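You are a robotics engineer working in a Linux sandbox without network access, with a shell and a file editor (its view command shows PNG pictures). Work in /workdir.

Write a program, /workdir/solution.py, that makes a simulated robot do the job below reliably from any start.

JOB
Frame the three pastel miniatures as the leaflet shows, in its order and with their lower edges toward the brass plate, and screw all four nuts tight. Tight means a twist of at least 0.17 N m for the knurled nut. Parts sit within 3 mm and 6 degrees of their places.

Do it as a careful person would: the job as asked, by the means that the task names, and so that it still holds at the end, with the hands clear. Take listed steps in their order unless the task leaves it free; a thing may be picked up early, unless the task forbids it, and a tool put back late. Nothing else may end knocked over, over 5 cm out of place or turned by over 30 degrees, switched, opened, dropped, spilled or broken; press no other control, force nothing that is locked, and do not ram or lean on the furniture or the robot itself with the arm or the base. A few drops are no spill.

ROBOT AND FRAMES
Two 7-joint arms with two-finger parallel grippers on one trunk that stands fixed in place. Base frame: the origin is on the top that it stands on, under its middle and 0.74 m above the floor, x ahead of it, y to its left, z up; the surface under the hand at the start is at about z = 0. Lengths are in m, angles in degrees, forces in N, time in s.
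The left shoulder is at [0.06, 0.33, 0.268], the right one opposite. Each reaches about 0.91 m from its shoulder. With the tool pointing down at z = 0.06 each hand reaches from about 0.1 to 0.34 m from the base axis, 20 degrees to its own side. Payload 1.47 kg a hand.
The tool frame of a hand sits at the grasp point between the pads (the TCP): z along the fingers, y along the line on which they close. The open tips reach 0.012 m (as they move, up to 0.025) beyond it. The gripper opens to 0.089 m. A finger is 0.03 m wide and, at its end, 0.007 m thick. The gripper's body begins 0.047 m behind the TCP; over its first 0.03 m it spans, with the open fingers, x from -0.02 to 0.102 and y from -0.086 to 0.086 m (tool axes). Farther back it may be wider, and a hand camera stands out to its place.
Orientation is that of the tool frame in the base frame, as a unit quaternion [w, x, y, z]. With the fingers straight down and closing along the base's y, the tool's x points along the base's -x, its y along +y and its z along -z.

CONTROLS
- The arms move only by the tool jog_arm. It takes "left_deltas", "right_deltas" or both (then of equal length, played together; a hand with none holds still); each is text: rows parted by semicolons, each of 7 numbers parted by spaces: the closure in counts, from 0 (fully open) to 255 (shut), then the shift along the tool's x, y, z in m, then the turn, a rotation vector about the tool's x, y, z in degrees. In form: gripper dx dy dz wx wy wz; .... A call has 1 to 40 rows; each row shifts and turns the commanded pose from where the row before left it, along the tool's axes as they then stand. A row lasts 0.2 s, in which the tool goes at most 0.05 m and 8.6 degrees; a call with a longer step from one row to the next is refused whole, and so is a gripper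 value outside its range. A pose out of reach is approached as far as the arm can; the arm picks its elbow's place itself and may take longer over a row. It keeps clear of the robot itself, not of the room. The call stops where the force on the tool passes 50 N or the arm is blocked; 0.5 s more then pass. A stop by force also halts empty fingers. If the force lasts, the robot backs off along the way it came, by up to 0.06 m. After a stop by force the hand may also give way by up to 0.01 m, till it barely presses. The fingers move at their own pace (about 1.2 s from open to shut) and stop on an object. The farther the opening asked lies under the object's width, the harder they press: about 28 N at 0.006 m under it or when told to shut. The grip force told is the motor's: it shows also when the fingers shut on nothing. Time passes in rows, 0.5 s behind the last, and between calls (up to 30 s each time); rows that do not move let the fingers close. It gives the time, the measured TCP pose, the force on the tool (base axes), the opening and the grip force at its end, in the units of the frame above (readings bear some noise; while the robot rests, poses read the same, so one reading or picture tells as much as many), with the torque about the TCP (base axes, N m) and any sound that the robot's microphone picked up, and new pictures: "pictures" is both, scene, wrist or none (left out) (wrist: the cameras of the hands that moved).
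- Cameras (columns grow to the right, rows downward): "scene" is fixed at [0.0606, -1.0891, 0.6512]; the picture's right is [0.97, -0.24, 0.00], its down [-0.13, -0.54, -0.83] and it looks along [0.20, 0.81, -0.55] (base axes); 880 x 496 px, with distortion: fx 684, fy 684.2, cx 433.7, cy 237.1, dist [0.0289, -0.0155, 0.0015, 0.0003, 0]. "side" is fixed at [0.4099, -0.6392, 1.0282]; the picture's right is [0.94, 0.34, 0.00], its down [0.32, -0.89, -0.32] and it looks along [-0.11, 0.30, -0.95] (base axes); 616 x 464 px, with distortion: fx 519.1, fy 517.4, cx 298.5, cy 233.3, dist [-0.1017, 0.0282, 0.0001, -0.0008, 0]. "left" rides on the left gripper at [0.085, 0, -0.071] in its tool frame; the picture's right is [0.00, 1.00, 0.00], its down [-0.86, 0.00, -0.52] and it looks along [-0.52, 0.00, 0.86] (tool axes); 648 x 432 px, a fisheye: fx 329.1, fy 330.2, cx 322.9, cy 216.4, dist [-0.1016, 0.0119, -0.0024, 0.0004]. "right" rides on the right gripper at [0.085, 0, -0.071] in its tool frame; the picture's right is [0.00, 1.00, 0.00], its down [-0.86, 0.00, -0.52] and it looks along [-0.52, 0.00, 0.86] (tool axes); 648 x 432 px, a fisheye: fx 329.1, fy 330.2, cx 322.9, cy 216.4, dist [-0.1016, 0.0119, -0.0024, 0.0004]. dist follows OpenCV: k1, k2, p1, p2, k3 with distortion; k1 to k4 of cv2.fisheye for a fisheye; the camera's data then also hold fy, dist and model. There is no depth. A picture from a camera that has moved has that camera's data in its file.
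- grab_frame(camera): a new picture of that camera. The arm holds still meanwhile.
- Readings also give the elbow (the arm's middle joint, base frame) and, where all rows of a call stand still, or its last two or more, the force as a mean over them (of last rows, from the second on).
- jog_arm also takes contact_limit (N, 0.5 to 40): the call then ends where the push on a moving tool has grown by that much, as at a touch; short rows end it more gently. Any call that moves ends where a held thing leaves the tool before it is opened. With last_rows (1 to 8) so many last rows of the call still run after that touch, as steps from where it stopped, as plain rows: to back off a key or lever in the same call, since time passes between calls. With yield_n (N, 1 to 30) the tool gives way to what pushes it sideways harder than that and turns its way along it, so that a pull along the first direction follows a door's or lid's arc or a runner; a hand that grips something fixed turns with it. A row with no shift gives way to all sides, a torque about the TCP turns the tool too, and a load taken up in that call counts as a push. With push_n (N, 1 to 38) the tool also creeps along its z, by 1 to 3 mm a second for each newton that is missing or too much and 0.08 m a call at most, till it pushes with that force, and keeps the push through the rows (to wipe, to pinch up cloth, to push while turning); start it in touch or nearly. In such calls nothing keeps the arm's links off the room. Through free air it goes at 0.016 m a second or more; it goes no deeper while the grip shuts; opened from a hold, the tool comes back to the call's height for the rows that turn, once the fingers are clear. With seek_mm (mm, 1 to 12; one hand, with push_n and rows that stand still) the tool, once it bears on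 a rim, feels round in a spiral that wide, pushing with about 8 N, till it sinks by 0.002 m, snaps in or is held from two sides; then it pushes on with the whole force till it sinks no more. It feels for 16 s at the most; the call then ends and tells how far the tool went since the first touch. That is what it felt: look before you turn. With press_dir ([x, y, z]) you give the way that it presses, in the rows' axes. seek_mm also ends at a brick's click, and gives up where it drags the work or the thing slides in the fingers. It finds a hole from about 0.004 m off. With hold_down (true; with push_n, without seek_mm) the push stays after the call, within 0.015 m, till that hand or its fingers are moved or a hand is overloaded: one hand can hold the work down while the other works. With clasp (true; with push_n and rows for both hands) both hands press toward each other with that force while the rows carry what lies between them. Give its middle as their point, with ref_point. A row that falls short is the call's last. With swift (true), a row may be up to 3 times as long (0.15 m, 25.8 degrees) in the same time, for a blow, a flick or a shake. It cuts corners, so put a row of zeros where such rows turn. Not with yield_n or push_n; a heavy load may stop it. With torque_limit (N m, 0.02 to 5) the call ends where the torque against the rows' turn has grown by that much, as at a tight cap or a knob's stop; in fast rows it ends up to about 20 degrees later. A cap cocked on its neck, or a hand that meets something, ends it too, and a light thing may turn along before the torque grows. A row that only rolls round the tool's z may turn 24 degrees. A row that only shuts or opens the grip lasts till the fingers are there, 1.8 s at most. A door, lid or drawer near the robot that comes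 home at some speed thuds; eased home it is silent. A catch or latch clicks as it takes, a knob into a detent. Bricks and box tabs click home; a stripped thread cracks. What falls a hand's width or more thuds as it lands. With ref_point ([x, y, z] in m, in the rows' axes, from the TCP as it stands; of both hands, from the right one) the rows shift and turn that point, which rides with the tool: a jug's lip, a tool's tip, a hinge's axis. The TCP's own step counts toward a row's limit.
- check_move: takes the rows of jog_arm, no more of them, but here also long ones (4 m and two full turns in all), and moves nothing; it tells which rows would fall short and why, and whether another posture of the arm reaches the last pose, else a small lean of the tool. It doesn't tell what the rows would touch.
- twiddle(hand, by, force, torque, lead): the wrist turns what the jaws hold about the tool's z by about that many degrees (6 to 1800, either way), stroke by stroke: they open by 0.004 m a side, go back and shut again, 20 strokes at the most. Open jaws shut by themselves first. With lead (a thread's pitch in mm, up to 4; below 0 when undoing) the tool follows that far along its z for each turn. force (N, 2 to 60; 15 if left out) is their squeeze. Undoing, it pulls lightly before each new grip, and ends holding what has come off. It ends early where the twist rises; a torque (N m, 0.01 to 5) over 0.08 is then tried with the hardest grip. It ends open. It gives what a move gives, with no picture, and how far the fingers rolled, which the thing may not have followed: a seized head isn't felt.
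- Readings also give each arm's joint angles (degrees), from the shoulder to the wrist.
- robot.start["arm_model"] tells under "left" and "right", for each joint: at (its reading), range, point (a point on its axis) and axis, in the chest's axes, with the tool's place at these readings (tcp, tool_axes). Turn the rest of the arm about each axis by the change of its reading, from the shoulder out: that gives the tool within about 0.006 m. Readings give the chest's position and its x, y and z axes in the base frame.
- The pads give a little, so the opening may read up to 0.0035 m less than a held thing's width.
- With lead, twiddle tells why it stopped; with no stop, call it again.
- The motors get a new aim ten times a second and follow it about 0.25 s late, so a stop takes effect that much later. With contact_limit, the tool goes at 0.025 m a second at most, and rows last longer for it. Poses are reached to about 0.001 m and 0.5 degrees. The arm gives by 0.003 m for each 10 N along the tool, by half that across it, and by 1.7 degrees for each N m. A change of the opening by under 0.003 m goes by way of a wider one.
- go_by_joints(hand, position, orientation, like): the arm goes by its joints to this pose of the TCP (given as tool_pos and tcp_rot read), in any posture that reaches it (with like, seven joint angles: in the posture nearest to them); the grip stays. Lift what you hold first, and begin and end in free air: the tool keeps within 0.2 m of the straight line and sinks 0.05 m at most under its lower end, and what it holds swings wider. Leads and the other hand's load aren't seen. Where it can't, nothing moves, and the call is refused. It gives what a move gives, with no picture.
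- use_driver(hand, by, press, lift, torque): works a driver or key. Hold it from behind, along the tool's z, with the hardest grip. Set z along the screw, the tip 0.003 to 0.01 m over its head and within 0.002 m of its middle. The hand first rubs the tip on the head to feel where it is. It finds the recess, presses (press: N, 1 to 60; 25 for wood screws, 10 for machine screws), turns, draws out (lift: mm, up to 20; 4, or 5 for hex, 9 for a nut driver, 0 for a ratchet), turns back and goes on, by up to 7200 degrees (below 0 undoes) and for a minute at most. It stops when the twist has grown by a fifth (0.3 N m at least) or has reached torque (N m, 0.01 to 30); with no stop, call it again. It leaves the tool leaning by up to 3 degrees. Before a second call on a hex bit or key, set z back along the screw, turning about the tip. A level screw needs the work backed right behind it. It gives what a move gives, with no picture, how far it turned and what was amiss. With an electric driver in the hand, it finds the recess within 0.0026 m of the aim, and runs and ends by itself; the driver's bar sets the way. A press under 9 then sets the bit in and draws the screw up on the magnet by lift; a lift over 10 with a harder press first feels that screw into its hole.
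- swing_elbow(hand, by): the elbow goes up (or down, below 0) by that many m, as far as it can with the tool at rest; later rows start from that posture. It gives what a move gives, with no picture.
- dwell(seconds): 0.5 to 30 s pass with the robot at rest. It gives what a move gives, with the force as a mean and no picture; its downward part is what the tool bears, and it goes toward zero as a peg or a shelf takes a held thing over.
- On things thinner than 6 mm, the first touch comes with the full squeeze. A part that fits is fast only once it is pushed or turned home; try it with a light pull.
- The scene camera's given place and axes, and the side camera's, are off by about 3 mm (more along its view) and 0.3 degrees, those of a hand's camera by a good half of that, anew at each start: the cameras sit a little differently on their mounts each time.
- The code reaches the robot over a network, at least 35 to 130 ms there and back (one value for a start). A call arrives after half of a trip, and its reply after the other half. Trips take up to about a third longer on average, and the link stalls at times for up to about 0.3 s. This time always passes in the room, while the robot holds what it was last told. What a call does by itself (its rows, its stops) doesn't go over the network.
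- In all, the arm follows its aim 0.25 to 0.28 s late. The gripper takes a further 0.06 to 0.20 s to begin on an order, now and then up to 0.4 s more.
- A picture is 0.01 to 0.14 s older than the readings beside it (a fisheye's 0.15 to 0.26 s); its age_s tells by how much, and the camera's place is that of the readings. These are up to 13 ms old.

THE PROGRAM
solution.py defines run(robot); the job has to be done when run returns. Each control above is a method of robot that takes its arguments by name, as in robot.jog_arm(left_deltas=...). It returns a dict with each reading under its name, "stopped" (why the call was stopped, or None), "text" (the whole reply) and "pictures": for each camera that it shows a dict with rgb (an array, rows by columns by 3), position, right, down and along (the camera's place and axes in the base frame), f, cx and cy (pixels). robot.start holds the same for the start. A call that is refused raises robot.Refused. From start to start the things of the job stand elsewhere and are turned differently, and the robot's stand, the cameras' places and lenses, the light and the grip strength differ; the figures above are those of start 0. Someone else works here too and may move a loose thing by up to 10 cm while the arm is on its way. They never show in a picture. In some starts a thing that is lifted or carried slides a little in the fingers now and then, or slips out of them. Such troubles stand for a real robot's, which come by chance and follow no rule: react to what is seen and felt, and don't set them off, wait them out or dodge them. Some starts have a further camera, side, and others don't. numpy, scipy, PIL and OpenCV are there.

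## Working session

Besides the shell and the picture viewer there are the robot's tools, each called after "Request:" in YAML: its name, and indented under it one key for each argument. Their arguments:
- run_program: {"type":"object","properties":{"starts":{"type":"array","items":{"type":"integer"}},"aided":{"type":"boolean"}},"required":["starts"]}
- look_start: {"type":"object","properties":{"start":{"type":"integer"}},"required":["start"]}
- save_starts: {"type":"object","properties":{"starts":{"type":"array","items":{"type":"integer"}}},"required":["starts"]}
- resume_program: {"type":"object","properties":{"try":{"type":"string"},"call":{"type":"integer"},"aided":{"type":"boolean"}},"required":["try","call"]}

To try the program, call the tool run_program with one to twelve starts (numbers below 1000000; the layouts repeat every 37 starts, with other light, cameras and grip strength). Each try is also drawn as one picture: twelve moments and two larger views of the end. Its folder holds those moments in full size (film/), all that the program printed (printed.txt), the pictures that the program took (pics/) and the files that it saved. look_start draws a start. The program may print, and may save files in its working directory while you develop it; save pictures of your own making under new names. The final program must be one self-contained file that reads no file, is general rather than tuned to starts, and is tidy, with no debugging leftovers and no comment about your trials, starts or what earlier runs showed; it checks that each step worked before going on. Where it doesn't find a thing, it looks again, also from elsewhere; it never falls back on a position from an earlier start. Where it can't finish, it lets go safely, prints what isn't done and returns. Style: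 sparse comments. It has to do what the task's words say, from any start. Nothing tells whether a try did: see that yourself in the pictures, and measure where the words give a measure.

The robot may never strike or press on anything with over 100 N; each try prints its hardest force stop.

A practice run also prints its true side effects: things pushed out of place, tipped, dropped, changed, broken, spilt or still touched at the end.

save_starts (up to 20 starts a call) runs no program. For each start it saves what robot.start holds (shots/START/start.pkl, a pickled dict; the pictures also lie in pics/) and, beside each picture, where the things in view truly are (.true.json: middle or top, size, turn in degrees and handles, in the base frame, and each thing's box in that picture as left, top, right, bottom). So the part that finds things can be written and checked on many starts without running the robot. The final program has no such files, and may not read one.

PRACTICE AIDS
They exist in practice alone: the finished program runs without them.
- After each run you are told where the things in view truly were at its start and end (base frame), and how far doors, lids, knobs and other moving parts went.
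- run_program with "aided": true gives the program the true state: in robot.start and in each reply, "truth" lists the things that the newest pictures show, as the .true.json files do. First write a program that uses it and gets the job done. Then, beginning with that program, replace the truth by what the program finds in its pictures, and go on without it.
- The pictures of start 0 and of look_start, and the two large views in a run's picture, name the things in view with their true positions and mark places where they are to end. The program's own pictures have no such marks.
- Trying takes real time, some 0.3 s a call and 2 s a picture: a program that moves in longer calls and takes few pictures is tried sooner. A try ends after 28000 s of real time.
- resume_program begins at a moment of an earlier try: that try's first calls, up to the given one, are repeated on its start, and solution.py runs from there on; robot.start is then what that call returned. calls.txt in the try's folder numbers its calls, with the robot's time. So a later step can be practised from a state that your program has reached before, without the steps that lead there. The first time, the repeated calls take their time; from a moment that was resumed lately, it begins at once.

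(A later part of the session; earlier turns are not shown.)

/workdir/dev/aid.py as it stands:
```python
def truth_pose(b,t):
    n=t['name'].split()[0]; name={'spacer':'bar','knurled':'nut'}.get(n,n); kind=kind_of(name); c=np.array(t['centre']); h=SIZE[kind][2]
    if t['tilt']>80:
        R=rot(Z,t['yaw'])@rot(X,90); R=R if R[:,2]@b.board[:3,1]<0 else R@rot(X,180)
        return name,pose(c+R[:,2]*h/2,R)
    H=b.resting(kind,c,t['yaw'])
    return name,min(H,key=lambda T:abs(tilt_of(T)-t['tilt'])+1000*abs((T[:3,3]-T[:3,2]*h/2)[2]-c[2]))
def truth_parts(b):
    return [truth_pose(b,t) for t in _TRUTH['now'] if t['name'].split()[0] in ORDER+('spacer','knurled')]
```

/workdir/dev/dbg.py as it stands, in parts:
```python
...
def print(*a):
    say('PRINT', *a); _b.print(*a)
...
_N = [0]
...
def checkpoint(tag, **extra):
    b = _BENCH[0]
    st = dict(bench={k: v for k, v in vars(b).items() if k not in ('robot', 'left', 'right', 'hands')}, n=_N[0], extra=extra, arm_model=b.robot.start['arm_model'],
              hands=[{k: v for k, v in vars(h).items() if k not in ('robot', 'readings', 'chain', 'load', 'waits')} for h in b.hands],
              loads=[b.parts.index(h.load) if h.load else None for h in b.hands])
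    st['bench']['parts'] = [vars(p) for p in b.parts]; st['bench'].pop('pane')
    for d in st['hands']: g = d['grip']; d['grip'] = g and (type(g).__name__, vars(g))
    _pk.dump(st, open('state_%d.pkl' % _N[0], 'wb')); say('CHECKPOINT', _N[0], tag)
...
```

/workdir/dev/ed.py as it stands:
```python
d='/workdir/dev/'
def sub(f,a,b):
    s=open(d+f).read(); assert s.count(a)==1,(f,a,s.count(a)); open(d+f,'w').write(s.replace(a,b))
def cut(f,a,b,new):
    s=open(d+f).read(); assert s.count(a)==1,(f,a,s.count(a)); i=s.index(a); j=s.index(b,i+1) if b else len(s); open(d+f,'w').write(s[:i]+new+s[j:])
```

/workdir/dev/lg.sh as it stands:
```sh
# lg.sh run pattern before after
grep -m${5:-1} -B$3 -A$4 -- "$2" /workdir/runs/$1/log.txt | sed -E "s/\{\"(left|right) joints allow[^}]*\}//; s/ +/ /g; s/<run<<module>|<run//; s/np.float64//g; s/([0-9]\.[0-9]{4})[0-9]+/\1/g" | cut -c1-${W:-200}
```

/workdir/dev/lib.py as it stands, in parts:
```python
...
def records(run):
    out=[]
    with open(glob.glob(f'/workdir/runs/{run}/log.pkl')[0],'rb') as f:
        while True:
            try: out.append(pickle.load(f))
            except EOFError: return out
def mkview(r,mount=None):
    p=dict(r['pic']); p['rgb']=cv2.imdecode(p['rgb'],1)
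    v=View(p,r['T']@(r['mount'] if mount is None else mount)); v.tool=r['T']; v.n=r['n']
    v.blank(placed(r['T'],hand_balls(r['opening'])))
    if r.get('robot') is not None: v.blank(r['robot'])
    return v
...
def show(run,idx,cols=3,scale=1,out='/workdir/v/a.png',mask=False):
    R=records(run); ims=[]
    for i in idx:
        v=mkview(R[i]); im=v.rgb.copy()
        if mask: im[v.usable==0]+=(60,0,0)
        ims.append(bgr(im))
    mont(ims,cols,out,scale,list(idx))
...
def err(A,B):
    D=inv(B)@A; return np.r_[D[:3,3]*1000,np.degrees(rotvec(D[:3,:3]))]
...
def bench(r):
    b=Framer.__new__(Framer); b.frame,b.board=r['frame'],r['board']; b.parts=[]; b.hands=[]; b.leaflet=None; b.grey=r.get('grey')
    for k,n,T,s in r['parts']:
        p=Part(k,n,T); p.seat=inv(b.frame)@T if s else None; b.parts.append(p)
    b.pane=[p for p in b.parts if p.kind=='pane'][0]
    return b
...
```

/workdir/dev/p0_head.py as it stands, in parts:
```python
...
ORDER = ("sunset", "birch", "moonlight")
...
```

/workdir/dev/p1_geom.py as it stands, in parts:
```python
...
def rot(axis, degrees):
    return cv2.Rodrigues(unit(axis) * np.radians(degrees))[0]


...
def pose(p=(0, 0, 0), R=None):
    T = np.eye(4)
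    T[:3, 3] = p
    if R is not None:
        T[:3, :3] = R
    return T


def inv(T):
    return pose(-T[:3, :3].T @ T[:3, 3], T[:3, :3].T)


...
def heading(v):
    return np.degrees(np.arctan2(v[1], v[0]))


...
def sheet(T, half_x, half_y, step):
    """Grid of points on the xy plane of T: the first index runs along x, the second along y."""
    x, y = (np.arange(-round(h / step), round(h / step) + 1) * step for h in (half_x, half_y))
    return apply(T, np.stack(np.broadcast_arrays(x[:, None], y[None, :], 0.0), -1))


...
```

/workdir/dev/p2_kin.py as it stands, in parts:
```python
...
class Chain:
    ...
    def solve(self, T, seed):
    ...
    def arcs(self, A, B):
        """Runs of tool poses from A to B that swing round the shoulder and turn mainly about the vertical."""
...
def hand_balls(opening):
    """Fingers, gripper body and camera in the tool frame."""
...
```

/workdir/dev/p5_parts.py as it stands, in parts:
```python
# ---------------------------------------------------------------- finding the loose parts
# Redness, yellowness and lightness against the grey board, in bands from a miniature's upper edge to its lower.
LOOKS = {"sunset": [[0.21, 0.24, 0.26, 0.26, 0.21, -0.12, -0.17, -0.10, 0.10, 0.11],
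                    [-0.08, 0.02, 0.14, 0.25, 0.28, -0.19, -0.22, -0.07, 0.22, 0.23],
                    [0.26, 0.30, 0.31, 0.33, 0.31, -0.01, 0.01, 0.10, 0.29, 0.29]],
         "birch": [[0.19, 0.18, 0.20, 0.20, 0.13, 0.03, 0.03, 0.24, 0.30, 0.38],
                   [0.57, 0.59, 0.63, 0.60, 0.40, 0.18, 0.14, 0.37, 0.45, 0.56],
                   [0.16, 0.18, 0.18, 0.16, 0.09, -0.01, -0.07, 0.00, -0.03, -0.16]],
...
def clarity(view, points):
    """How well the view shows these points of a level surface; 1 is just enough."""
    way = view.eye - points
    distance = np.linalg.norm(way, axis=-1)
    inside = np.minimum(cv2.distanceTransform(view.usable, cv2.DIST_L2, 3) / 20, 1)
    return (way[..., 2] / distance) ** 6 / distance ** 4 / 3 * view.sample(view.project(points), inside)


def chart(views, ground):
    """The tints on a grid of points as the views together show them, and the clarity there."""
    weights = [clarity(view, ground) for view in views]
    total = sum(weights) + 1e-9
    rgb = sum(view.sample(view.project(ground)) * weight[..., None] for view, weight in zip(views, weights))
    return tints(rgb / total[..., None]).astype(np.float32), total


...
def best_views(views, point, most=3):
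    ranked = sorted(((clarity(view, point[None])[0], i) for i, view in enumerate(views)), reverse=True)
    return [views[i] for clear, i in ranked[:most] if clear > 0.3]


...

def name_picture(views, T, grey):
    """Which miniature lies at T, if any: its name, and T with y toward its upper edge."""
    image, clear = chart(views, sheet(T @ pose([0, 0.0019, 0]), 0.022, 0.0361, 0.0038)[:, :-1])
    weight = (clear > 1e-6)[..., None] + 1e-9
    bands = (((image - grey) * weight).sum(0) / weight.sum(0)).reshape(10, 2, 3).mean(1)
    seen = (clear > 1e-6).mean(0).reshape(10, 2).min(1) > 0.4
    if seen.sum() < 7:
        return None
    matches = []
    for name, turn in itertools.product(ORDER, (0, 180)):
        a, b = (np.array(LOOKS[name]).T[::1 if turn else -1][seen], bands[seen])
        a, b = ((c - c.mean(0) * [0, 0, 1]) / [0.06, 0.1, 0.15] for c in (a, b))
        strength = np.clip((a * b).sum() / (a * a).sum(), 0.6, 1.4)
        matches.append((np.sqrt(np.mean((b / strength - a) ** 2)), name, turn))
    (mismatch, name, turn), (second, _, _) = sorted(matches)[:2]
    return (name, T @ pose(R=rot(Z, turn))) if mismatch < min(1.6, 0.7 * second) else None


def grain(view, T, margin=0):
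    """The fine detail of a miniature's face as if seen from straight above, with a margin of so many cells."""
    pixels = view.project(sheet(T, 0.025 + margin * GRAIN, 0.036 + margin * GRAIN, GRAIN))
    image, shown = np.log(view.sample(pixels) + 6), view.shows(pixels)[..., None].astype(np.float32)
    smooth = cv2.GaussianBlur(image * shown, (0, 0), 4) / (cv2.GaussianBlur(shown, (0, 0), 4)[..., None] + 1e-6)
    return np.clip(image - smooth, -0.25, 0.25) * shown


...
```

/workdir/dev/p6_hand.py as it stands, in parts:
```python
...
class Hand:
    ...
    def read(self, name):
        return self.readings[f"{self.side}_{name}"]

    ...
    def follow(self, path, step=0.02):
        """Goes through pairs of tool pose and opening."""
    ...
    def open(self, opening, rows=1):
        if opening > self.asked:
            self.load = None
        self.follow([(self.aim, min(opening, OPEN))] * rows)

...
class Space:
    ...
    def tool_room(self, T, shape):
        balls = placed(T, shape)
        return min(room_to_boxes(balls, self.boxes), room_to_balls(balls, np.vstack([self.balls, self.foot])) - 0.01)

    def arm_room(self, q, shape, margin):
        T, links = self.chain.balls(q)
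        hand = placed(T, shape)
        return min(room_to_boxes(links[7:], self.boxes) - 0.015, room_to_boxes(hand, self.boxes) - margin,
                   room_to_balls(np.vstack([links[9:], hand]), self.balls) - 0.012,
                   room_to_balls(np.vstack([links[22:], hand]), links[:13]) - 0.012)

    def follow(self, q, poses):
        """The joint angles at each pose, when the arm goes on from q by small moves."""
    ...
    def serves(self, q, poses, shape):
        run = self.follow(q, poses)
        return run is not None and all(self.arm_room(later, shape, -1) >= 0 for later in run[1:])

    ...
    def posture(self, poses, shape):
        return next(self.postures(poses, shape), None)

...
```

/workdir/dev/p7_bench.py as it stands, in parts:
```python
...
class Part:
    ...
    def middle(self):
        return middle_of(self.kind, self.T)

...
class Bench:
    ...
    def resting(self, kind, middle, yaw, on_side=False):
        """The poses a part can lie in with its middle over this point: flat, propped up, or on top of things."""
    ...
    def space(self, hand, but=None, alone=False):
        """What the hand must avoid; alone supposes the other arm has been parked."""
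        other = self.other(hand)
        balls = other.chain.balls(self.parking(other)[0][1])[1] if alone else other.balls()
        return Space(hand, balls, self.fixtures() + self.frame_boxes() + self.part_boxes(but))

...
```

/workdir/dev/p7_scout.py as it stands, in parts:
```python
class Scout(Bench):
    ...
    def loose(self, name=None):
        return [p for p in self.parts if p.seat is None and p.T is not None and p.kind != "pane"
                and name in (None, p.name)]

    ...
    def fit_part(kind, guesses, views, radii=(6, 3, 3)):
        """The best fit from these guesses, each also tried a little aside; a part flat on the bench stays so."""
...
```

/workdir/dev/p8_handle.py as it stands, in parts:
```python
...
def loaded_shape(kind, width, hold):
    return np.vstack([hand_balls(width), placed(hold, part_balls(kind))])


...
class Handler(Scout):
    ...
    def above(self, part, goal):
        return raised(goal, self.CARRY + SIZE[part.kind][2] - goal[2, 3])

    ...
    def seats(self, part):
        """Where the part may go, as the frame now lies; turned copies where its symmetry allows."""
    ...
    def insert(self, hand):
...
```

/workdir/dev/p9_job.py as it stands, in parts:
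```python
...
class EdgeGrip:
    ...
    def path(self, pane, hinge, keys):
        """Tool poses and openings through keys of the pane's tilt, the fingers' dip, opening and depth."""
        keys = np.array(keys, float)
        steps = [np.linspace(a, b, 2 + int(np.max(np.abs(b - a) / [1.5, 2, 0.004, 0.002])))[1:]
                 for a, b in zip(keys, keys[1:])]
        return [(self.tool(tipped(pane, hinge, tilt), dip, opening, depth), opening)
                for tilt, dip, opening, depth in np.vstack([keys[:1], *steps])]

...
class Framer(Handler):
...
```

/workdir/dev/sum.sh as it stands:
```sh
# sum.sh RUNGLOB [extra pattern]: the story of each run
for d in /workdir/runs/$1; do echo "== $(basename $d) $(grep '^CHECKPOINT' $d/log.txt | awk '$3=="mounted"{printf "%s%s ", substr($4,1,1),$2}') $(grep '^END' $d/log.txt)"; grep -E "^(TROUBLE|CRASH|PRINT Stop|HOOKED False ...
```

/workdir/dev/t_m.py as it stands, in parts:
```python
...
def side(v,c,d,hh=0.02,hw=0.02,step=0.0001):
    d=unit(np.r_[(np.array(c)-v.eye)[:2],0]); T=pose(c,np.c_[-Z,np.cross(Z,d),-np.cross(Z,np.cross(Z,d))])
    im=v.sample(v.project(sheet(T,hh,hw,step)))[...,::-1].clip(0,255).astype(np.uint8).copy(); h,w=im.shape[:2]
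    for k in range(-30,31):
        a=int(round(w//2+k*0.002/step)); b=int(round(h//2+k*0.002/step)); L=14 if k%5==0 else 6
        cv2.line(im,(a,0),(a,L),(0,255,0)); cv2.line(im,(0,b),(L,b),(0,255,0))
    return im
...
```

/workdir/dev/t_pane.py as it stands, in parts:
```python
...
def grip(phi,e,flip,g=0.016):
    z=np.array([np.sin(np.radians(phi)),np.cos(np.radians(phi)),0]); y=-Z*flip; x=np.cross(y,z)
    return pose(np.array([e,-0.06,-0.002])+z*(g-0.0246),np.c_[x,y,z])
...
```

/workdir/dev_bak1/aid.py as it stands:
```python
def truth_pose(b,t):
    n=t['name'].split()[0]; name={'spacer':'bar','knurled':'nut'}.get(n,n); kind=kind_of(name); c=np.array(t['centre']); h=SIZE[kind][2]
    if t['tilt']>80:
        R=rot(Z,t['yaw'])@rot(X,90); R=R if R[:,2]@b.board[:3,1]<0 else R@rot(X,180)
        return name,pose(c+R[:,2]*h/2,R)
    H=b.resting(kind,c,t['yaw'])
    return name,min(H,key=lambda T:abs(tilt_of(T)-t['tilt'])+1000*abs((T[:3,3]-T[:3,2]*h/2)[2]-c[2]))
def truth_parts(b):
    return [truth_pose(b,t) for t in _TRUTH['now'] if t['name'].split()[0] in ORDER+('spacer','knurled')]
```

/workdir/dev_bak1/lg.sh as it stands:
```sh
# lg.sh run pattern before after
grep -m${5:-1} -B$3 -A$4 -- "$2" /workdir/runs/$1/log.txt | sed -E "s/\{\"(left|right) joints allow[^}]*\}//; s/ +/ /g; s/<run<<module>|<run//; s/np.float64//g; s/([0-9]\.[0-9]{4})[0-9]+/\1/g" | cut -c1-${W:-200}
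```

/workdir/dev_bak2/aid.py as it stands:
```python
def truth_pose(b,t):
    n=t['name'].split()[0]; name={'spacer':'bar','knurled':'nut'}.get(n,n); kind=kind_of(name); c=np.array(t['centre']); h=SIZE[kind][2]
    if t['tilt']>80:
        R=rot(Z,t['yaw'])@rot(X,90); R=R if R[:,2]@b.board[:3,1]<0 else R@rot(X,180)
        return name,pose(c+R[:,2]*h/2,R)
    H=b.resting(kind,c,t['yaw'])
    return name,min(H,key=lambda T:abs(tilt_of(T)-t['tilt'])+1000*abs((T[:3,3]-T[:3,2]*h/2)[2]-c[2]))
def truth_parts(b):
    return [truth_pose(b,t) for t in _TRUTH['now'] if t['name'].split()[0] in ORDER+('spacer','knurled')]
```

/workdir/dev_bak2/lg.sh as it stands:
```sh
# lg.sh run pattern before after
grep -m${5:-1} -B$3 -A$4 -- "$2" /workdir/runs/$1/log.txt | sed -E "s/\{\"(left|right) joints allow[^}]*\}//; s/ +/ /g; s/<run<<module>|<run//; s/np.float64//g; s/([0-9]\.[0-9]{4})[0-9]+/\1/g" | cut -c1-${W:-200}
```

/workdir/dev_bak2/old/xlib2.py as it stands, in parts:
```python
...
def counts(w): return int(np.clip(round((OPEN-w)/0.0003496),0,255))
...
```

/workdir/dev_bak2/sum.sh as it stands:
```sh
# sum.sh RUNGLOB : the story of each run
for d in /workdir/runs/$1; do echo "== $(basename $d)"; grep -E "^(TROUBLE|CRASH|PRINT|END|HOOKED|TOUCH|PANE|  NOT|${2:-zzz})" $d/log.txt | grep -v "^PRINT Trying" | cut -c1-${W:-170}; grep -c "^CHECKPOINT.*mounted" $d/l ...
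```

```bash
cd /workdir; ls -d runs/026*; for d in runs/026*; do echo $d $(ls $d | tr '\n' ' ' | cut -c1-100) $(stat -c '%y' $d/log.txt | cut -c12-19) $(tail -1 $d/log.txt | cut -c1-120); done; free -m; df -h /workdir | tail -1; dmesg 2>/dev/null | tail -5; cat /sys/fs/cgroup/memory.events /sys/fs/cgroup/memory.peak 2>/dev/null
```

```text
runs/026_start1
runs/026_start10
runs/026_start11
runs/026_start12
runs/026_start20
runs/026_start27
runs/026_start3
runs/026_start32
runs/026_start33
runs/026_start35
runs/026_start4
runs/026_start5
runs/026_start1 log.pkl log.txt pics printed.txt solution.py state_108.pkl state_137.pkl state_166.pkl state_195.pkl 22:06:01 l jog #343 837s [0.3783 0.0357 0.0745] o0.0340 F [0.2, -0.2, 1.2] follow<move<screw_on
runs/026_start10 log.pkl log.txt pics printed.txt solution.py state_108.pkl state_155.pkl state_184.pkl state_214.pkl 22:05:00 r twi #385 830s [ 0.4726 -0.3186 0.0737] o0.0382 F [-0.4, 0.2, -0.5] {'fingers rolled': 900.0, 'strokes': 7} tigh
runs/026_start11 log.pkl log.txt pics printed.txt solution.py state_117.pkl state_146.pkl state_176.pkl state_205.pkl 22:06:11 END real 1350s cpu 56s undone ['nut', 'nut']
runs/026_start12 log.pkl log.txt pics printed.txt solution.py state_109.pkl state_124.pkl state_170.pkl state_200.pkl 22:05:16 r twi #416 832s [ 0.6664 -0.2788 0.0729] o0.0381 F [0.2, 0.0, -0.2] {'fingers rolled': 900.0, 'strokes': 7} tight
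runs/026_start20 log.pkl log.txt pics printed.txt solution.py state_101.pkl state_148.pkl state_177.pkl state_206.pkl 22:05:20 r twi #370 863s [ 0.4724 -0.3682 0.069 ] o0.0380 F [1.3, -0.4, 0.4] {'fingers rolled': 900.0, 'strokes': 6} tight
runs/026_start27 calls.txt film film.png log.pkl log.txt pics printed.txt solution.py state_49.pkl state_91.pkl 21:46:33 END real 243s cpu 25s undone ['sunset', 'birch', 'moonlight', 'bar', 'bar', 'pane', 'nut', 'nut', 'nut', 'nut']
runs/026_start3 calls.txt film film.png log.pkl log.txt pics printed.txt solution.py state_108.pkl state_119.pkl sta 21:52:35 END real 572s cpu 46s undone ['moonlight', 'bar', 'bar', 'pane', 'nut', 'nut', 'nut', 'nut']
runs/026_start32 log.pkl log.txt pics printed.txt solution.py state_111.pkl state_140.pkl state_170.pkl state_199.pkl 22:04:59 l twi #315 804s [0.4646 0.0301 0.0703] o0.0380 F [-0.2, 0.1, -0.4] {'fingers rolled': 900.0, 'strokes': 7} tighten
runs/026_start33 calls.txt film film.png log.pkl log.txt pics printed.txt solution.py state_130.pkl state_186.pkl sta 22:03:23 END real 1186s cpu 169s undone ['bar', 'pane', 'nut', 'nut', 'nut', 'nut']
runs/026_start35 log.pkl log.txt pics printed.txt solution.py state_110.pkl state_139.pkl state_168.pkl state_198.pkl 22:06:20 r jog #365 851s [ 0.333 -0.5921 0.0388] o0.0245 F [0.4, -0.7, 0.6] follow<open<take
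runs/026_start4 log.pkl log.txt pics printed.txt solution.py state_117.pkl state_146.pkl state_176.pkl state_206.pkl 22:05:19 r twi #342 828s [ 0.3719 -0.372 0.0694] o0.0381 F [0.7, -0.4, -0.4] {'fingers rolled': 900.0, 'strokes': 6} tigh
runs/026_start5 log.pkl log.txt pics printed.txt solution.py state_109.pkl state_124.pkl state_156.pkl state_188.pkl 22:05:59 r twi #562 959s [ 0.4341 -0.1755 0.0682] o0.0378 F [0.1, -0.9, 0.5] {'fingers rolled': 900.0, 'strokes': 7} tight
               total        used        free      shared  buff/cache   available
Mem:            3987         353        3440          13         425        3633
Swap:              0           0           0
/dev/vda        252G  3.5G   78G   5% /
```

```bash
cd /workdir; sh dev/sum.sh '026*'
```

```text
== 026_start1 s79 b108 m137 b166 b195 p244 n280 n316  
== 026_start10 s79 b108 m155 b184 b214 p290 n326  
 gauged birch SLID [-0.1 1. 1.73 -0.69 0. 0. ] off [0.5 0.2 0.5] yaw -90/-90 tilt 1/1
T locate the nut is not where it was seen
 @ 346 trouble nut
== 026_start11 s88 b117 m146 b176 b205 p255 n291 n361  END real 1350s cpu 56s undone ['nut', 'nut']
 gauged birch SLID [ 0.2 0.46 -2.73 -2.86 -0. 0. ] off [-0.7 -0.6 -0.7] yaw -90/-90 tilt 3/3
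T screw_on the nut slipped out of the fingers
 @ 307 trouble nut
CRASH Traceback (most recent call last):
== 026_start12 s80 b109 m170 b200 b297 p352 n388  
T insert the moonlight cannot reach its seat
 @ 124 trouble moonlight
T insert the bar cannot reach its seat
 @ 218 trouble bar
T insert the bar cannot reach its seat
 @ 250 trouble bar
 gauged bar SLID [-0.12 -0.48 -1.99 -1.48 -0.03 -0.06] off [-0.8 -0.2 -1. ] yaw -45/-45 tilt 1/0
== 026_start20 s101 b148 m177 b206 b235 p296 n332  
 @ 71 moved sunset
T take no hand can get at the birch
 @ 101 trouble birch
== 026_start27  END real 243s cpu 25s undone ['sunset', 'birch', 'moonlight', 'bar', 'bar', 'pane', 'nut', 'nut', 'nut', 'nut']
T insert the sunset does not go into its seat
 @ 91 trouble sunset
CRASH Traceback (most recent call last):
== 026_start3 s79 b108  END real 572s cpu 46s undone ['moonlight', 'bar', 'bar', 'pane', 'nut', 'nut', 'nut', 'nut']
T locate the moonlight is not where it was seen
 @ 119 trouble moonlight
T locate the moonlight is not where it was seen
 @ 137 trouble moonlight
T locate the moonlight is not where it was seen
 @ 163 trouble moonlight
T locate the moonlight is not where it was seen
 @ 189 trouble moonlight
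T locate the moonlight is not where it was seen
 @ 215 trouble moonlight
T locate the moonlight is not where it was seen
 @ 241 trouble moonlight
T locate the moonlight is not where it was seen
 @ 267 trouble moonlight
== 026_start32 s82 b111 m140 b170 b199 p249 n286  
== 026_start33 s88 b186 m241 b271  END real 1186s cpu 169s undone ['bar', 'pane', 'nut', 'nut', 'nut', 'nut']
T insert the birch does not go into its seat
 @ 130 trouble birch
T take the moonlight slipped out of the fingers
 @ 201 trouble moonlight
T insert the bar slipped out of the fingers
 @ 287 trouble bar
T locate the bar is not where it was seen
 @ 401 trouble bar
T locate the bar is not where it was seen
 @ 417 trouble bar
PRINT Stopped: no loose bar is to be seen. Not done: bar, pane, nut, nut, nut, nut.
== 026_start35 s81 b110 m139 b168 b198 p270 n315 n351  
== 026_start4 s87 b117 m146 b176 b206 p268 n304  
== 026_start5 s80 b109 m291 b326 b421 p509  
T insert the moonlight cannot reach its seat
 @ 124 trouble moonlight
T insert the moonlight cannot reach its seat
 @ 156 trouble moonlight
T insert the moonlight cannot reach its seat
 @ 188 trouble moonlight
T insert the moonlight cannot reach its seat
 @ 220 trouble moonlight
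T take the moonlight slipped out of the fingers
 @ 252 trouble moonlight
T insert the bar cannot reach its seat
 @ 344 trouble bar
T lay_down the bar slipped out of the fingers
T insert the bar cannot reach its seat
```

```bash
cd /workdir; grep -A30 "^CRASH" runs/026_start11/log.txt | tail -14 | cut -c1-220; cat runs/026_start11/printed.txt | cut -c1-300; for d in runs/026*; do echo $(basename $d) $(stat -c '%y' $d/solution.py | cut -c12-19) $(stat -c '%y' $d/log.txt | cut -c12-19) $(stat -c '%y' $d/printed.txt | cut -c12-19) $(stat -c '%y' $d | cut -c12-19) $(grep -c 'view ' $d/log.txt) $(du -sm $d | cut -f1)MB; done
```

```text
    try: r=f(self,*a,**k)
           ~^^^^^^^^^^^^^
  File "solution.py", line 1610, in take
    earlier = self.look_round(part.middle) if part.kind == "nut" and tilt_of(part.T) > 5 else []
              ~~~~~~~~~~~~~~~^^^^^^^^^^^^^
  File "solution.py", line 2165, in _g
    try: r=f(self,*a,**k)
           ~^^^^^^^^^^^^^
  File "solution.py", line 1399, in look_round
    self.notice_perched(views, point)
    ~~~~~~~~~~~~~~~~~~~^^^^^^^^^^^^^^
  File "solution.py", line 2165, in _g
    try: r=f(self,*a,**k)
           ~^^^^^^^^^^^^^
Trying again: the nut slipped out of the fingers.
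CRASH ddle + aside, (w if on_side else t) / 2, boxes), -aside)
                ~~~~~~~^^^^^^^^^^^^^^^^^^^^^^^^^^^^^^^^^^^^^^^^^^^^^^^^^^^^^^^^
  File "solution.py", line 188, in settled
    up = planes[tops.argmin(), :3]
                ~~~~~~~~~~~^^
ValueError: attempt to get argmin of an empty sequence

026_start1 21:43:28 22:06:01 21:43:29 22:05:07 67 55MB
026_start10 21:42:30 22:05:00 22:01:47 22:01:47 79 63MB
026_start11 21:43:39 22:06:11 22:06:11 22:05:56 73 59MB
026_start12 21:42:27 22:05:16 21:50:49 22:02:26 83 69MB
026_start20 21:42:56 22:05:20 21:46:39 22:00:13 74 59MB
026_start27 21:42:28 21:46:33 21:46:33 21:46:52 30 28MB
026_start3 21:43:01 21:52:35 21:52:29 21:53:08 68 55MB
026_start32 21:42:57 22:04:59 21:42:59 22:00:03 62 50MB
026_start33 21:43:35 22:03:23 22:03:16 22:04:14 128 97MB
026_start35 21:42:30 22:06:20 21:42:31 22:05:57 68 57MB
026_start4 21:43:38 22:05:19 21:43:39 22:00:14 67 53MB
026_start5 21:43:00 22:05:59 22:00:50 22:00:50 119 97MB
```

```bash
cd /workdir; sh dev/lg.sh 026_start3 "MOUNT moonlight" 0 32; python3 - <<'E'
import sys; sys.path.insert(0,'dev')
from lib import *
show('026_start3',[27,28,32,33],cols=2)
E
```

```text
MOUNT moonlight
 l jog #109 159s [0.4034 0.1969 0.1499] o0.0760 F [0.4, -0.3, -0.4] follow<open<reach_for<take
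 l go_ #110 161s [ 0.124 -0.0707 0.1056] o0.0760 F [-1.0, -0.9, 0.5] [ 76 -1 5 140 0 41 51] swing<go<reach_for<take
 view 27 l look<take<mount<assemble
 l jog #113 163s [ 0.1002 -0.1142 0.1163] o0.0760 F [-0.6, 0.4, 0.3] follow<move<sidestep<take
 view 28 l look<take<mount<assemble
 located moonlight off [-0.2 0.6 -0.5] yaw 61/61 tilt 0/0
 loose moo[126 -71 5] nut[ 256 -132 18] nut[ 224 -222 18] nut[311 225 18] nut[180 166 14]t90 bar[ 434 -196 17] bar[ 339 -202 17]
 l jog #116 165s [ 0.1009 -0.1148 0.1162] o0.0760 F [0.0, 0.8, 0.1] follow<open<take
 l jog #117 167s [ 0.1262 -0.0707 0.054 ] o0.0760 F [-0.3, -0.2, 0.1] follow<move<take
 view 29 l look<take<mount<assemble
TROUBLE in locate the moonlight is not where it was seen
PRINT Trying again: the moonlight is not where it was seen.
CHECKPOINT 119 trouble moonlight
 l jog #120 169s [ 0.1264 -0.071 0.0789] o0.0760 F [-0.4, 0.4, 0.0] follow<move<withdraw<empty_hands
 l jog #121 171s [ 0.1255 -0.0713 0.1227] o0.0760 F [0.2, 0.7, -0.3] follow<move<withdraw<empty_hands
 > look_round
 l go_ #122 171s [ 0.133 -0.0604 0.1396] o0.0760 F [0.0, -0.3, 0.4] [ 73 -7 6 140 1 47 49] swing<go<look_from<<genexpr>
 view 30 l look<look_from<<genexpr><look_round<recover
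 l go_ #125 176s [ 0.1129 -0.0706 0.1392] o0.0760 F [0.1, 0.4, 0.4] [ 65 -5 18 138 2 47 172] swing<go<look_from<<genexpr>
 view 31 l look<look_from<<genexpr><look_round<recover
 l go_ #128 183s [ 0.1431 -0.1238 0.1396] o0.0760 F [-0.3, 0.0, 1.1] [ 74 5 6 127 -1 48 -99] swing<go<look_from<<genexpr>
 view 32 l look<look_from<<genexpr><look_round<recover
 loose nut[ 257 -132 18] nut[ 224 -222 18] nut[311 225 18] nut[180 166 14]t90 bar[ 434 -196 17] bar[ 339 -202 17] moo[161 16 5]
 perched; missing [] moonlight 0.96 off [ 0. 0.4 -0.5] yaw 65/65 tilt 0/0
MOUNT moonlight
 l jog #131 186s [ 0.143 -0.1239 0.1395] o0.0760 F [-0.6, -0.8, 0.4] follow<open<reach_for<take
 l go_ #132 189s [0.1608 0.0165 0.1067] o0.0760 F [0.4, 0.1, 0.6] [ 70 -16 2 155 1 40 46] swing<go<reach_for<take
 view 33 l look<take<mount<assemble
 l jog #135 191s [ 0.1388 -0.0287 0.1155] o0.0760 F [-0.7, 0.5, 0.4] follow<move<sidestep<take
 view 34 l look<take<mount<assemble
TROUBLE in locate the moonlight is not where it was seen
PRINT Trying again: the moonlight is not where it was seen.
```

View /workdir/v/a.png

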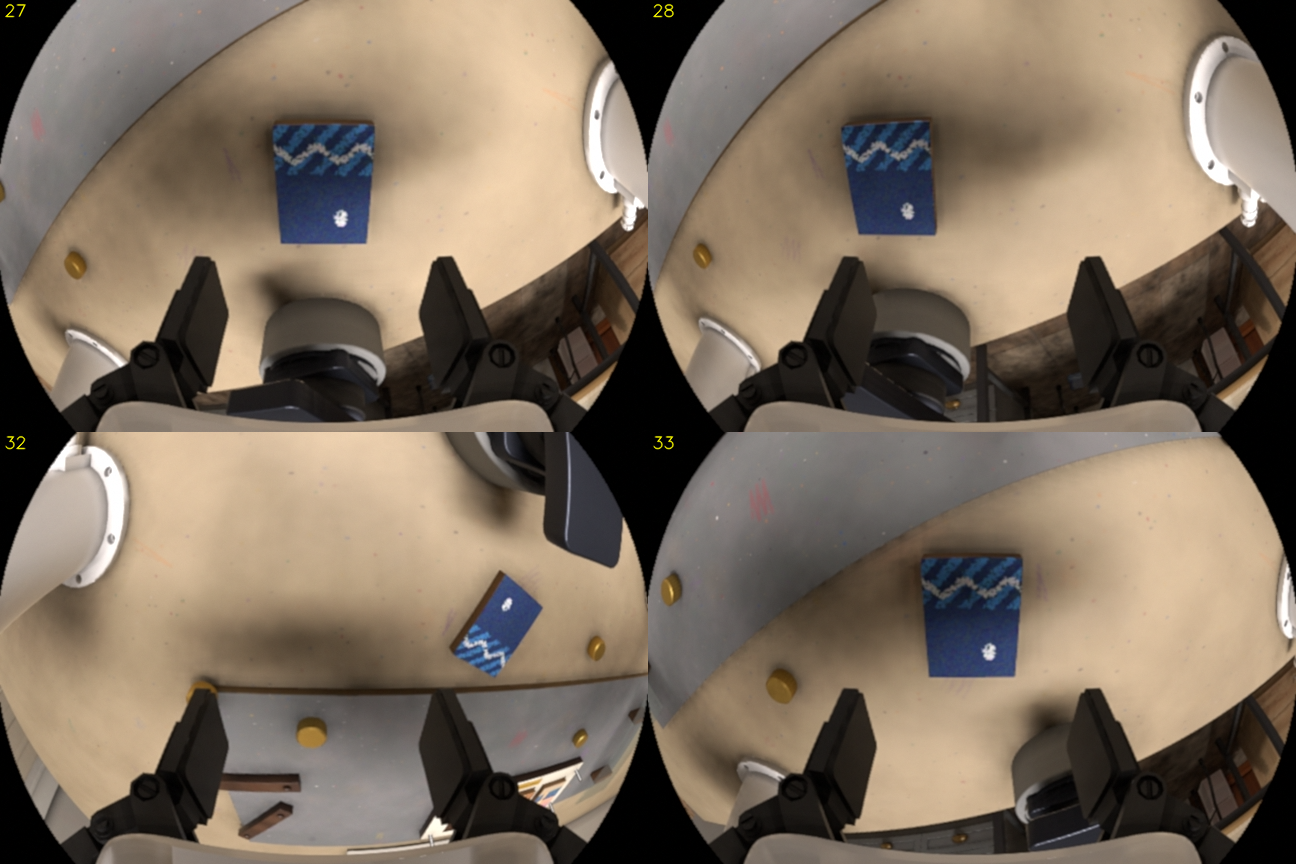

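```bash
cd /workdir/dev; python3 - <<'E'
from lib import *
R=records('026_start3'); b=bench(R[34]); V=[mkview(R[i]) for i in (33,34)]
p=[p for p in b.parts if p.name=='moonlight'][0]
T,s=b.fit_part('miniature',[p.T],V,(10,5,3)); print(s,err(T,p.T))
print(len(best_views(V,p.middle,6)), [clarity(v,p.middle[None]) for v in V])
T,s=b.fit_part('miniature',b.resting('miniature',p.middle,heading(T[:3,0])),V); print(s,err(T,p.T))
image, clear = chart(V, sheet(T @ pose([0, 0.0019, 0]), 0.022, 0.0361, 0.0038)[:, :-1])
print(b.grey); print(((image-b.grey).mean(0).reshape(10,2,3).mean(1)).T[:, ::-1].round(2)); print(np.array(LOOKS['moonlight']))
print(name_picture(V,T,b.grey))
import inspect
src=open('p5_parts.py').read(); i=src.index('def name_picture'); exec(src[i:src.index('def grain')].replace("    (mismatch,","    print(sorted(matches))\n    (mismatch,"))
name_picture(V,T,b.grey); name_picture([mkview(R[i]) for i in (27,28)],bench(R[29]).loose('moonlight')[0].T,b.grey)
E
```

```text
0.8952507822281821 [-0.477  0.168  0.    -0.    -0.    -0.153]
2 [array([134.624]), array([88.851])]
0.8953489926811019 [-0.472  0.167  0.     0.    -0.    -0.145]
[0.028 0.03  4.765]
[[-0.21 -0.23 -0.2  -0.23 -0.24 -0.23 -0.38 -0.19 -0.28 -0.4 ]
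 [-0.55 -0.55 -0.49 -0.56 -0.57 -0.57 -0.59 -0.3  -0.43 -0.59]
 [-0.51 -0.5  -0.46 -0.68 -0.82 -1.   -0.91 -0.61 -0.77 -0.81]]
[[-0.24 -0.24 -0.21 -0.24 -0.25 -0.26 -0.36 -0.23 -0.28 -0.39]
 [-0.55 -0.56 -0.5  -0.56 -0.59 -0.59 -0.56 -0.33 -0.42 -0.58]
 [-0.45 -0.44 -0.36 -0.47 -0.5  -0.49 -0.28  0.02 -0.1  -0.3 ]]
None
[(np.float64(0.9582239173721043), 'moonlight', 0), (np.float64(1.216327936283327), 'moonlight', 180), (np.float64(7.746110764982373), 'sunset', 0), (np.float64(7.93804641728069), 'sunset', 180), (np.float64(9.911610612355954), 'birch', 0), (np.float64(9.917483911416264), 'birch', 180)]
[(np.float64(0.7888112925447378), 'moonlight', 0), (np.float64(1.2171831028924516), 'moonlight', 180), (np.float64(7.69027209324411), 'sunset', 0), (np.float64(7.868205124730274), 'sunset', 180), (np.float64(9.853766112298402), 'birch', 180), (np.float64(9.859600976215114), 'birch', 0)]
```

```bash
cd /workdir/dev; cat > t_name.py <<'E'
from lib import *
D=[]
for run in sorted(glob.glob('/workdir/runs/02[56]*')):
    R=records(os.path.basename(run)); grey=[r['grey'] for r in R if r.get('grey') is not None]
    if not grey: continue
    for r in R[5::2]:
        if not r['truth'] or r['board'] is None: continue
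        v=mkview(r); b=bench(r)
        if b.pane.seat is not None or b.pane.T is None: continue
        for t in r['truth']:
            n=t['name'].split()[0]
            if n in ORDER and t['tilt']<2 and t['centre'][2]<0.035:
                T=pose(np.array(t['centre'])+[0,0,0.0055],rot(Z,t['yaw']))
                if clarity(v,T[None,:3,3])[0]<2: continue
                image, clear = chart([v], sheet(T @ pose([0, 0.0019, 0]), 0.022, 0.0361, 0.0038)[:, :-1])
                D.append((run[-8:],r['n'],n,image-grey[0],clear))
pickle.dump(D,open('/tmp/names.pkl','wb')); print(len(D))
E
python3 t_name.py; python3 - <<'E'
from lib import *
D=pickle.load(open('/tmp/names.pkl','rb'))
def ev(deg,sc,cm):
    out=[]
    for run,i,n,image,clear in D:
        weight=(clear>1e-6)[...,None]+1e-9
        bands=((image*weight).sum(0)/weight.sum(0)).reshape(10,2,3).mean(1); seen=(clear>1e-6).mean(0).reshape(10,2).min(1)>0.4
        if seen.sum()<7: continue
        m=[]; P=np.vander(np.arange(10.)[seen],deg+1); H=P@np.linalg.pinv(P)
        for name,turn in itertools.product(ORDER,(0,180)):
            a,b=np.array(LOOKS[name]).T[::1 if turn else -1][seen],bands[seen]
            a,b=((c-(H@c)*[0,0,1]-c.mean(0)*[cm,cm,0])/sc for c in (a,b))
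            st=np.clip((a*b).sum()/(a*a).sum(),0.6,1.4); m.append((np.sqrt(np.mean((b/st-a)**2)),name,turn))
        right=[x[0] for x in m if x[1:]==(n,0)][0]; wrong=min(x[0] for x in m if x[1:]!=(n,0)); out.append((n,right,right/wrong))
    print(deg,sc,cm,' | '.join('%s %s %s'%(n[:3],np.percentile([o[1] for o in out if o[0]==n],[50,99]).round(2),np.percentile([o[2] for o in out if o[0]==n],[50,90,99,100]).round(2)) for n in ORDER))
for deg in (0,1,2):
    for sc in ([.06,.1,.15],[.06,.1,.3]):
        for cm in (0,0.6): ev(deg,np.array(sc),cm)
E
```

```text
329
0 [0.06 0.1  0.15] 0 sun [0.46 1.34] [0.12 0.19 0.3  0.39] | bir [0.56 1.43] [0.2  0.35 0.51 0.57] | moo [0.39 1.37] [0.25 0.49 0.95 1.14]
0 [0.06 0.1  0.15] 0.6 sun [0.42 1.25] [0.13 0.2  0.35 0.37] | bir [0.55 1.48] [0.19 0.32 0.41 0.43] | moo [0.37 1.25] [0.18 0.37 0.93 1.2 ]
0 [0.06 0.1  0.3 ] 0 sun [0.4  0.91] [0.1  0.14 0.22 0.39] | bir [0.53 0.95] [0.2  0.3  0.37 0.39] | moo [0.3  0.76] [0.24 0.44 0.51 0.63]
0 [0.06 0.1  0.3 ] 0.6 sun [0.36 0.78] [0.1  0.15 0.24 0.35] | bir [0.52 0.96] [0.19 0.27 0.32 0.38] | moo [0.28 0.71] [0.2  0.34 0.45 0.57]
1 [0.06 0.1  0.15] 0 sun [0.38 0.85] [0.1  0.14 0.21 0.39] | bir [0.51 0.87] [0.21 0.28 0.34 0.39] | moo [0.28 0.69] [0.22 0.35 0.5  0.54]
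1 [0.06 0.1  0.15] 0.6 sun [0.34 0.73] [0.1  0.14 0.19 0.35] | bir [0.51 0.89] [0.18 0.25 0.31 0.35] | moo [0.26 0.65] [0.18 0.29 0.45 0.46]
1 [0.06 0.1  0.3 ] 0 sun [0.36 0.77] [0.09 0.13 0.22 0.39] | bir [0.51 0.83] [0.2  0.27 0.34 0.35] | moo [0.26 0.58] [0.22 0.3  0.5  0.54]
1 [0.06 0.1  0.3 ] 0.6 sun [0.32 0.66] [0.09 0.13 0.2  0.36] | bir [0.5  0.85] [0.18 0.25 0.31 0.36] | moo [0.23 0.56] [0.18 0.25 0.44 0.49]
2 [0.06 0.1  0.15] 0 sun [0.36 0.82] [0.09 0.13 0.22 0.39] | bir [0.51 0.84] [0.2  0.27 0.34 0.38] | moo [0.26 0.6 ] [0.21 0.31 0.49 0.52]
2 [0.06 0.1  0.15] 0.6 sun [0.32 0.71] [0.09 0.13 0.2  0.35] | bir [0.5  0.86] [0.18 0.24 0.31 0.37] | moo [0.24 0.58] [0.18 0.25 0.44 0.47]
2 [0.06 0.1  0.3 ] 0 sun [0.35 0.77] [0.09 0.13 0.22 0.39] | bir [0.5  0.83] [0.2  0.26 0.34 0.35] | moo [0.25 0.57] [0.21 0.29 0.51 0.54]
2 [0.06 0.1  0.3 ] 0.6 sun [0.31 0.66] [0.09 0.12 0.2  0.36] | bir [0.5  0.85] [0.18 0.25 0.31 0.36] | moo [0.23 0.55] [0.18 0.24 0.45 0.49]
```

```bash
cd /workdir; python3 - <<'E'
import sys; sys.path.insert(0,'dev')
from ed import *
cut('p5_parts.py','    matches = []\n','def grain(','''    # The hand's shadow makes the lightness slope, so only what departs from a straight line counts.
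    line, matches = np.vander(np.flatnonzero(seen), 2), []
    for name, turn in itertools.product(ORDER, (0, 180)):
        a, b = ((c - line @ np.linalg.pinv(line) @ c * Z - c.mean(0) * [0.6, 0.6, 0]) / [0.06, 0.1, 0.2]
                for c in (np.array(LOOKS[name]).T[::1 if turn else -1][seen], bands[seen]))
        strength = np.clip((a * b).sum() / (a * a).sum(), 0.6, 1.4)
        matches.append((np.sqrt(np.mean((b / strength - a) ** 2)), name, turn))
    (mismatch, name, turn), (second, _, _) = sorted(matches)[:2]
    return (name, T @ pose(R=rot(Z, turn))) if mismatch < min(1.2, 0.7 * second) else None


''')
sub('dbg.py',"n=_N[0], extra=extra,","n=_N[0], extra=extra, readings={k:v for k,v in b.left.readings.items() if k not in ('pictures','text')},")
E
W=150 sh dev/lg.sh 026_start12 "MOUNT moonlight" 0 22;  W=150 sh dev/lg.sh 026_start12 "cannot reach" 14 0 3 | grep -E "go_|TOOK|TROUB"; python3 -c "
import pickle;s=pickle.load(open('shots/0/start.pkl','rb'));print(s['arm_model']['right']['range'])"
```

```text
MOUNT moonlight
 r jog #110 152s [ 0.5102 -0.2287 0.1485] o0.0761 F [-0.2, 0.2, 0.1] follow<open<reach_for<take
 r go_ #111 154s [ 0.5354 -0.3707 0.1162] o0.0761 F [-0.2, -0.3, 0.6] [ -1 10 -4 124 1 46 30] swing<go<reach_for<take
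 view 27 r look<take<mount<assemble
 r jog #114 156s [ 0.5045 -0.4117 0.1262] o0.0761 F [0.2, -0.2, 0.9] follow<move<sidestep<take
 view 28 r look<take<mount<assemble
 located moonlight off [ 0.4 0. -0.5] yaw -126/-126 tilt 0/0
 loose moo[ 535 -370 16] nut[ 619 -500 18] nut[ 645 -596 18] nut[ 805 -337 14]t47 nut[ 755 -488 18] bar[ 488 -552 7] bar[ 810 -484 17]
 r jog #117 158s [ 0.5047 -0.4114 0.126 ] o0.0761 F [-0.4, 0.1, -0.4] follow<open<take
 r jog #118 160s [ 0.5355 -0.3698 0.0654] o0.0761 F [-0.1, 0.3, 1.0] follow<move<take
 view 29 r look<take<mount<assemble
 located moonlight off [ 0.4 0.1 -0.5] yaw -126/-126 tilt 0/0
 r jog #121 162s [ 0.5348 -0.3698 0.0635] o0.0761 F [0.1, 0.2, 0.7] follow<move<take
 r jog #122 165s [ 0.5356 -0.3693 0.0362] o0.0761 F [0.4, -0.4, 0.3] feel<take<mount
 r jog #123 167s [ 0.5357 -0.3692 0.0364] o0.0542 F [-0.2, 0.8, -0.1] follow<open<take
 r jog #124 168s [ 0.5351 -0.3694 0.1117] o0.0542 F [0.3, 0.5, 0.3] follow<move<take
TOOK moonlight right 0 0.5 True
 > insert
TROUBLE in insert the moonlight cannot reach its seat
PRINT Trying again: the moonlight cannot reach its seat.
CHECKPOINT 124 trouble moonlight
 r jog #125 169s [ 0.5365 -0.3696 0.1067] o0.0542 F [-0.7, -0.1, -1.1] follow<move<empty_hands<recover
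 > lay_down
TOOK moonlight right 0 0.5 True
TROUBLE in insert the moonlight cannot reach its seat
TOOK bar right -15 1.7 True
TROUBLE in insert the bar cannot reach its seat
[[-175.0, 175.0], [-116.0, 118.0], [-175.0, 175.0], [-3.0, 181.0], [-175.0, 175.0], [-95.0, 178.0], [-175.0, 175.0]]
```

```bash
cd /workdir/dev; cat >> lib.py <<'E'
def offline(path,joints=None):
    """a Framer as at a checkpoint, without a robot"""
    st=pickle.load(open('/workdir/runs/'+path,'rb')); s0=pickle.load(open('/workdir/shots/0/start.pkl','rb'))
    class Rb: start={**s0,**st.get('readings',{}),'arm_model':st['arm_model']}
    b=Framer(Rb); vars(b).update(st['bench']); b.parts=[]
    for d in st['bench']['parts']: b.parts.append(Part(d['kind'],d['name'])); vars(b.parts[-1]).update(d)
    for h,d,l in zip(b.hands,st['hands'],st['loads']):
        vars(h).update(d); h.load=None if l is None else b.parts[l]
        if h.grip: g=object.__new__(globals()[h.grip[0]]); vars(g).update(h.grip[1]); h.grip=g
        if 'readings' not in st:
            L=[l for l in open('/workdir/runs/'+path.split('/')[0]+'/log.txt') if l.startswith('    %s go_ #'%h.side[0]) and int(l.split('#')[1].split()[0])<=st['n']][-1]
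            q=h.chain.solve(h.aim,np.radians([float(x) for x in L.split('[')[3].split(']')[0].split()]))
            x,y,z,w=Rotation.from_matrix(h.aim[:3,:3]).as_quat()
            h.readings.update({h.side+'_joint angles':np.degrees(q),h.side+'_tool_pos':h.aim[:3,3],h.side+'_tcp_rot':[w,x,y,z],h.side+'_opening':h.grip.width if h.load and h.load.kind!='pane' else h.asked})
    b.pane=[p for p in b.parts if p.kind=='pane'][0]
    return b
E
python3 - <<'E'
from lib import *
for path in ('026_start12/state_124.pkl','026_start12/state_218.pkl','026_start5/state_124.pkl'):
    b=offline(path); h=b.right; part=h.load; sp=b.space(h); print(path,np.degrees(h.joints),b.left.aim[:3,3])
    laden=loaded_shape(part.kind,h.grip.width,h.hold)
    for goal in b.seats(part):
        T=goal@inv(h.hold); poses=[b.above(part,goal)@inv(h.hold),T]
        print(' room',sp.tool_room(T,hand_balls(h.grip.width+0.005)),sp.posture(poses,laden) is not None, sp.arm_room(h.joints,laden,0.008))
        for p in list(sp.chain.arcs(h.aim,poses[0]))[:4]:
            run=sp.follow(h.joints,p); print('   ',len(p),run and (np.degrees(run[-1]).round(),sp.serves(run[-1],poses[1:],laden),min(sp.arm_room(q,laden,0.008) for q in run)))
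E
```

```text
026_start12/state_124.pkl [ -0.908  10.52   -3.991 124.753   1.035  44.763  30.515] [ 0.138 -0.113  0.28 ]
 room 0.0019343943767265686 True 0.009726782344454996
    6 (array([ -3.,  23.,   9., 108.,  -5.,  49., -36.]), False, np.float64(0.0006873906440570399))
    20 None
    6 (array([ -1.,  23.,   7., 108.,  -4.,  49., -37.]), False, np.float64(0.001187981138637037))
    20 None
026_start12/state_218.pkl [ -10.479   68.777    4.64    31.674  -14.737   68.393 -136.954] [ 0.138 -0.113  0.28 ]
 room 0.0015000000000001397 True 0.011165752223386921
    7 (array([ 12.,  36.,  -9.,  86.,  -5.,  70., -39.]), False, np.float64(-0.018228076283067787))
    19 None
    7 (array([ 11.,  36.,  -8.,  86.,  -5.,  70., -38.]), False, np.float64(-0.016351211184632272))
    19 None
 room 0.0015000000000000287 True 0.011165752223386921
    7 None
    20 None
    7 None
    20 None
026_start5/state_124.pkl [   7.768   -3.2    -12.185  141.705   -1.022   41.433 -100.289] [ 0.138 -0.113  0.28 ]
 room 0.0019343943767265756 True 0.02958027348704993
    6 (array([ 16.,  23., -11., 108.,   6.,  49., -43.]), False, np.float64(0.0009000343556146012))
    22 None
    6 (array([ 14.,  23.,  -9., 108.,   5.,  49., -42.]), False, np.float64(0.00105695214048393))
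    22 None
```

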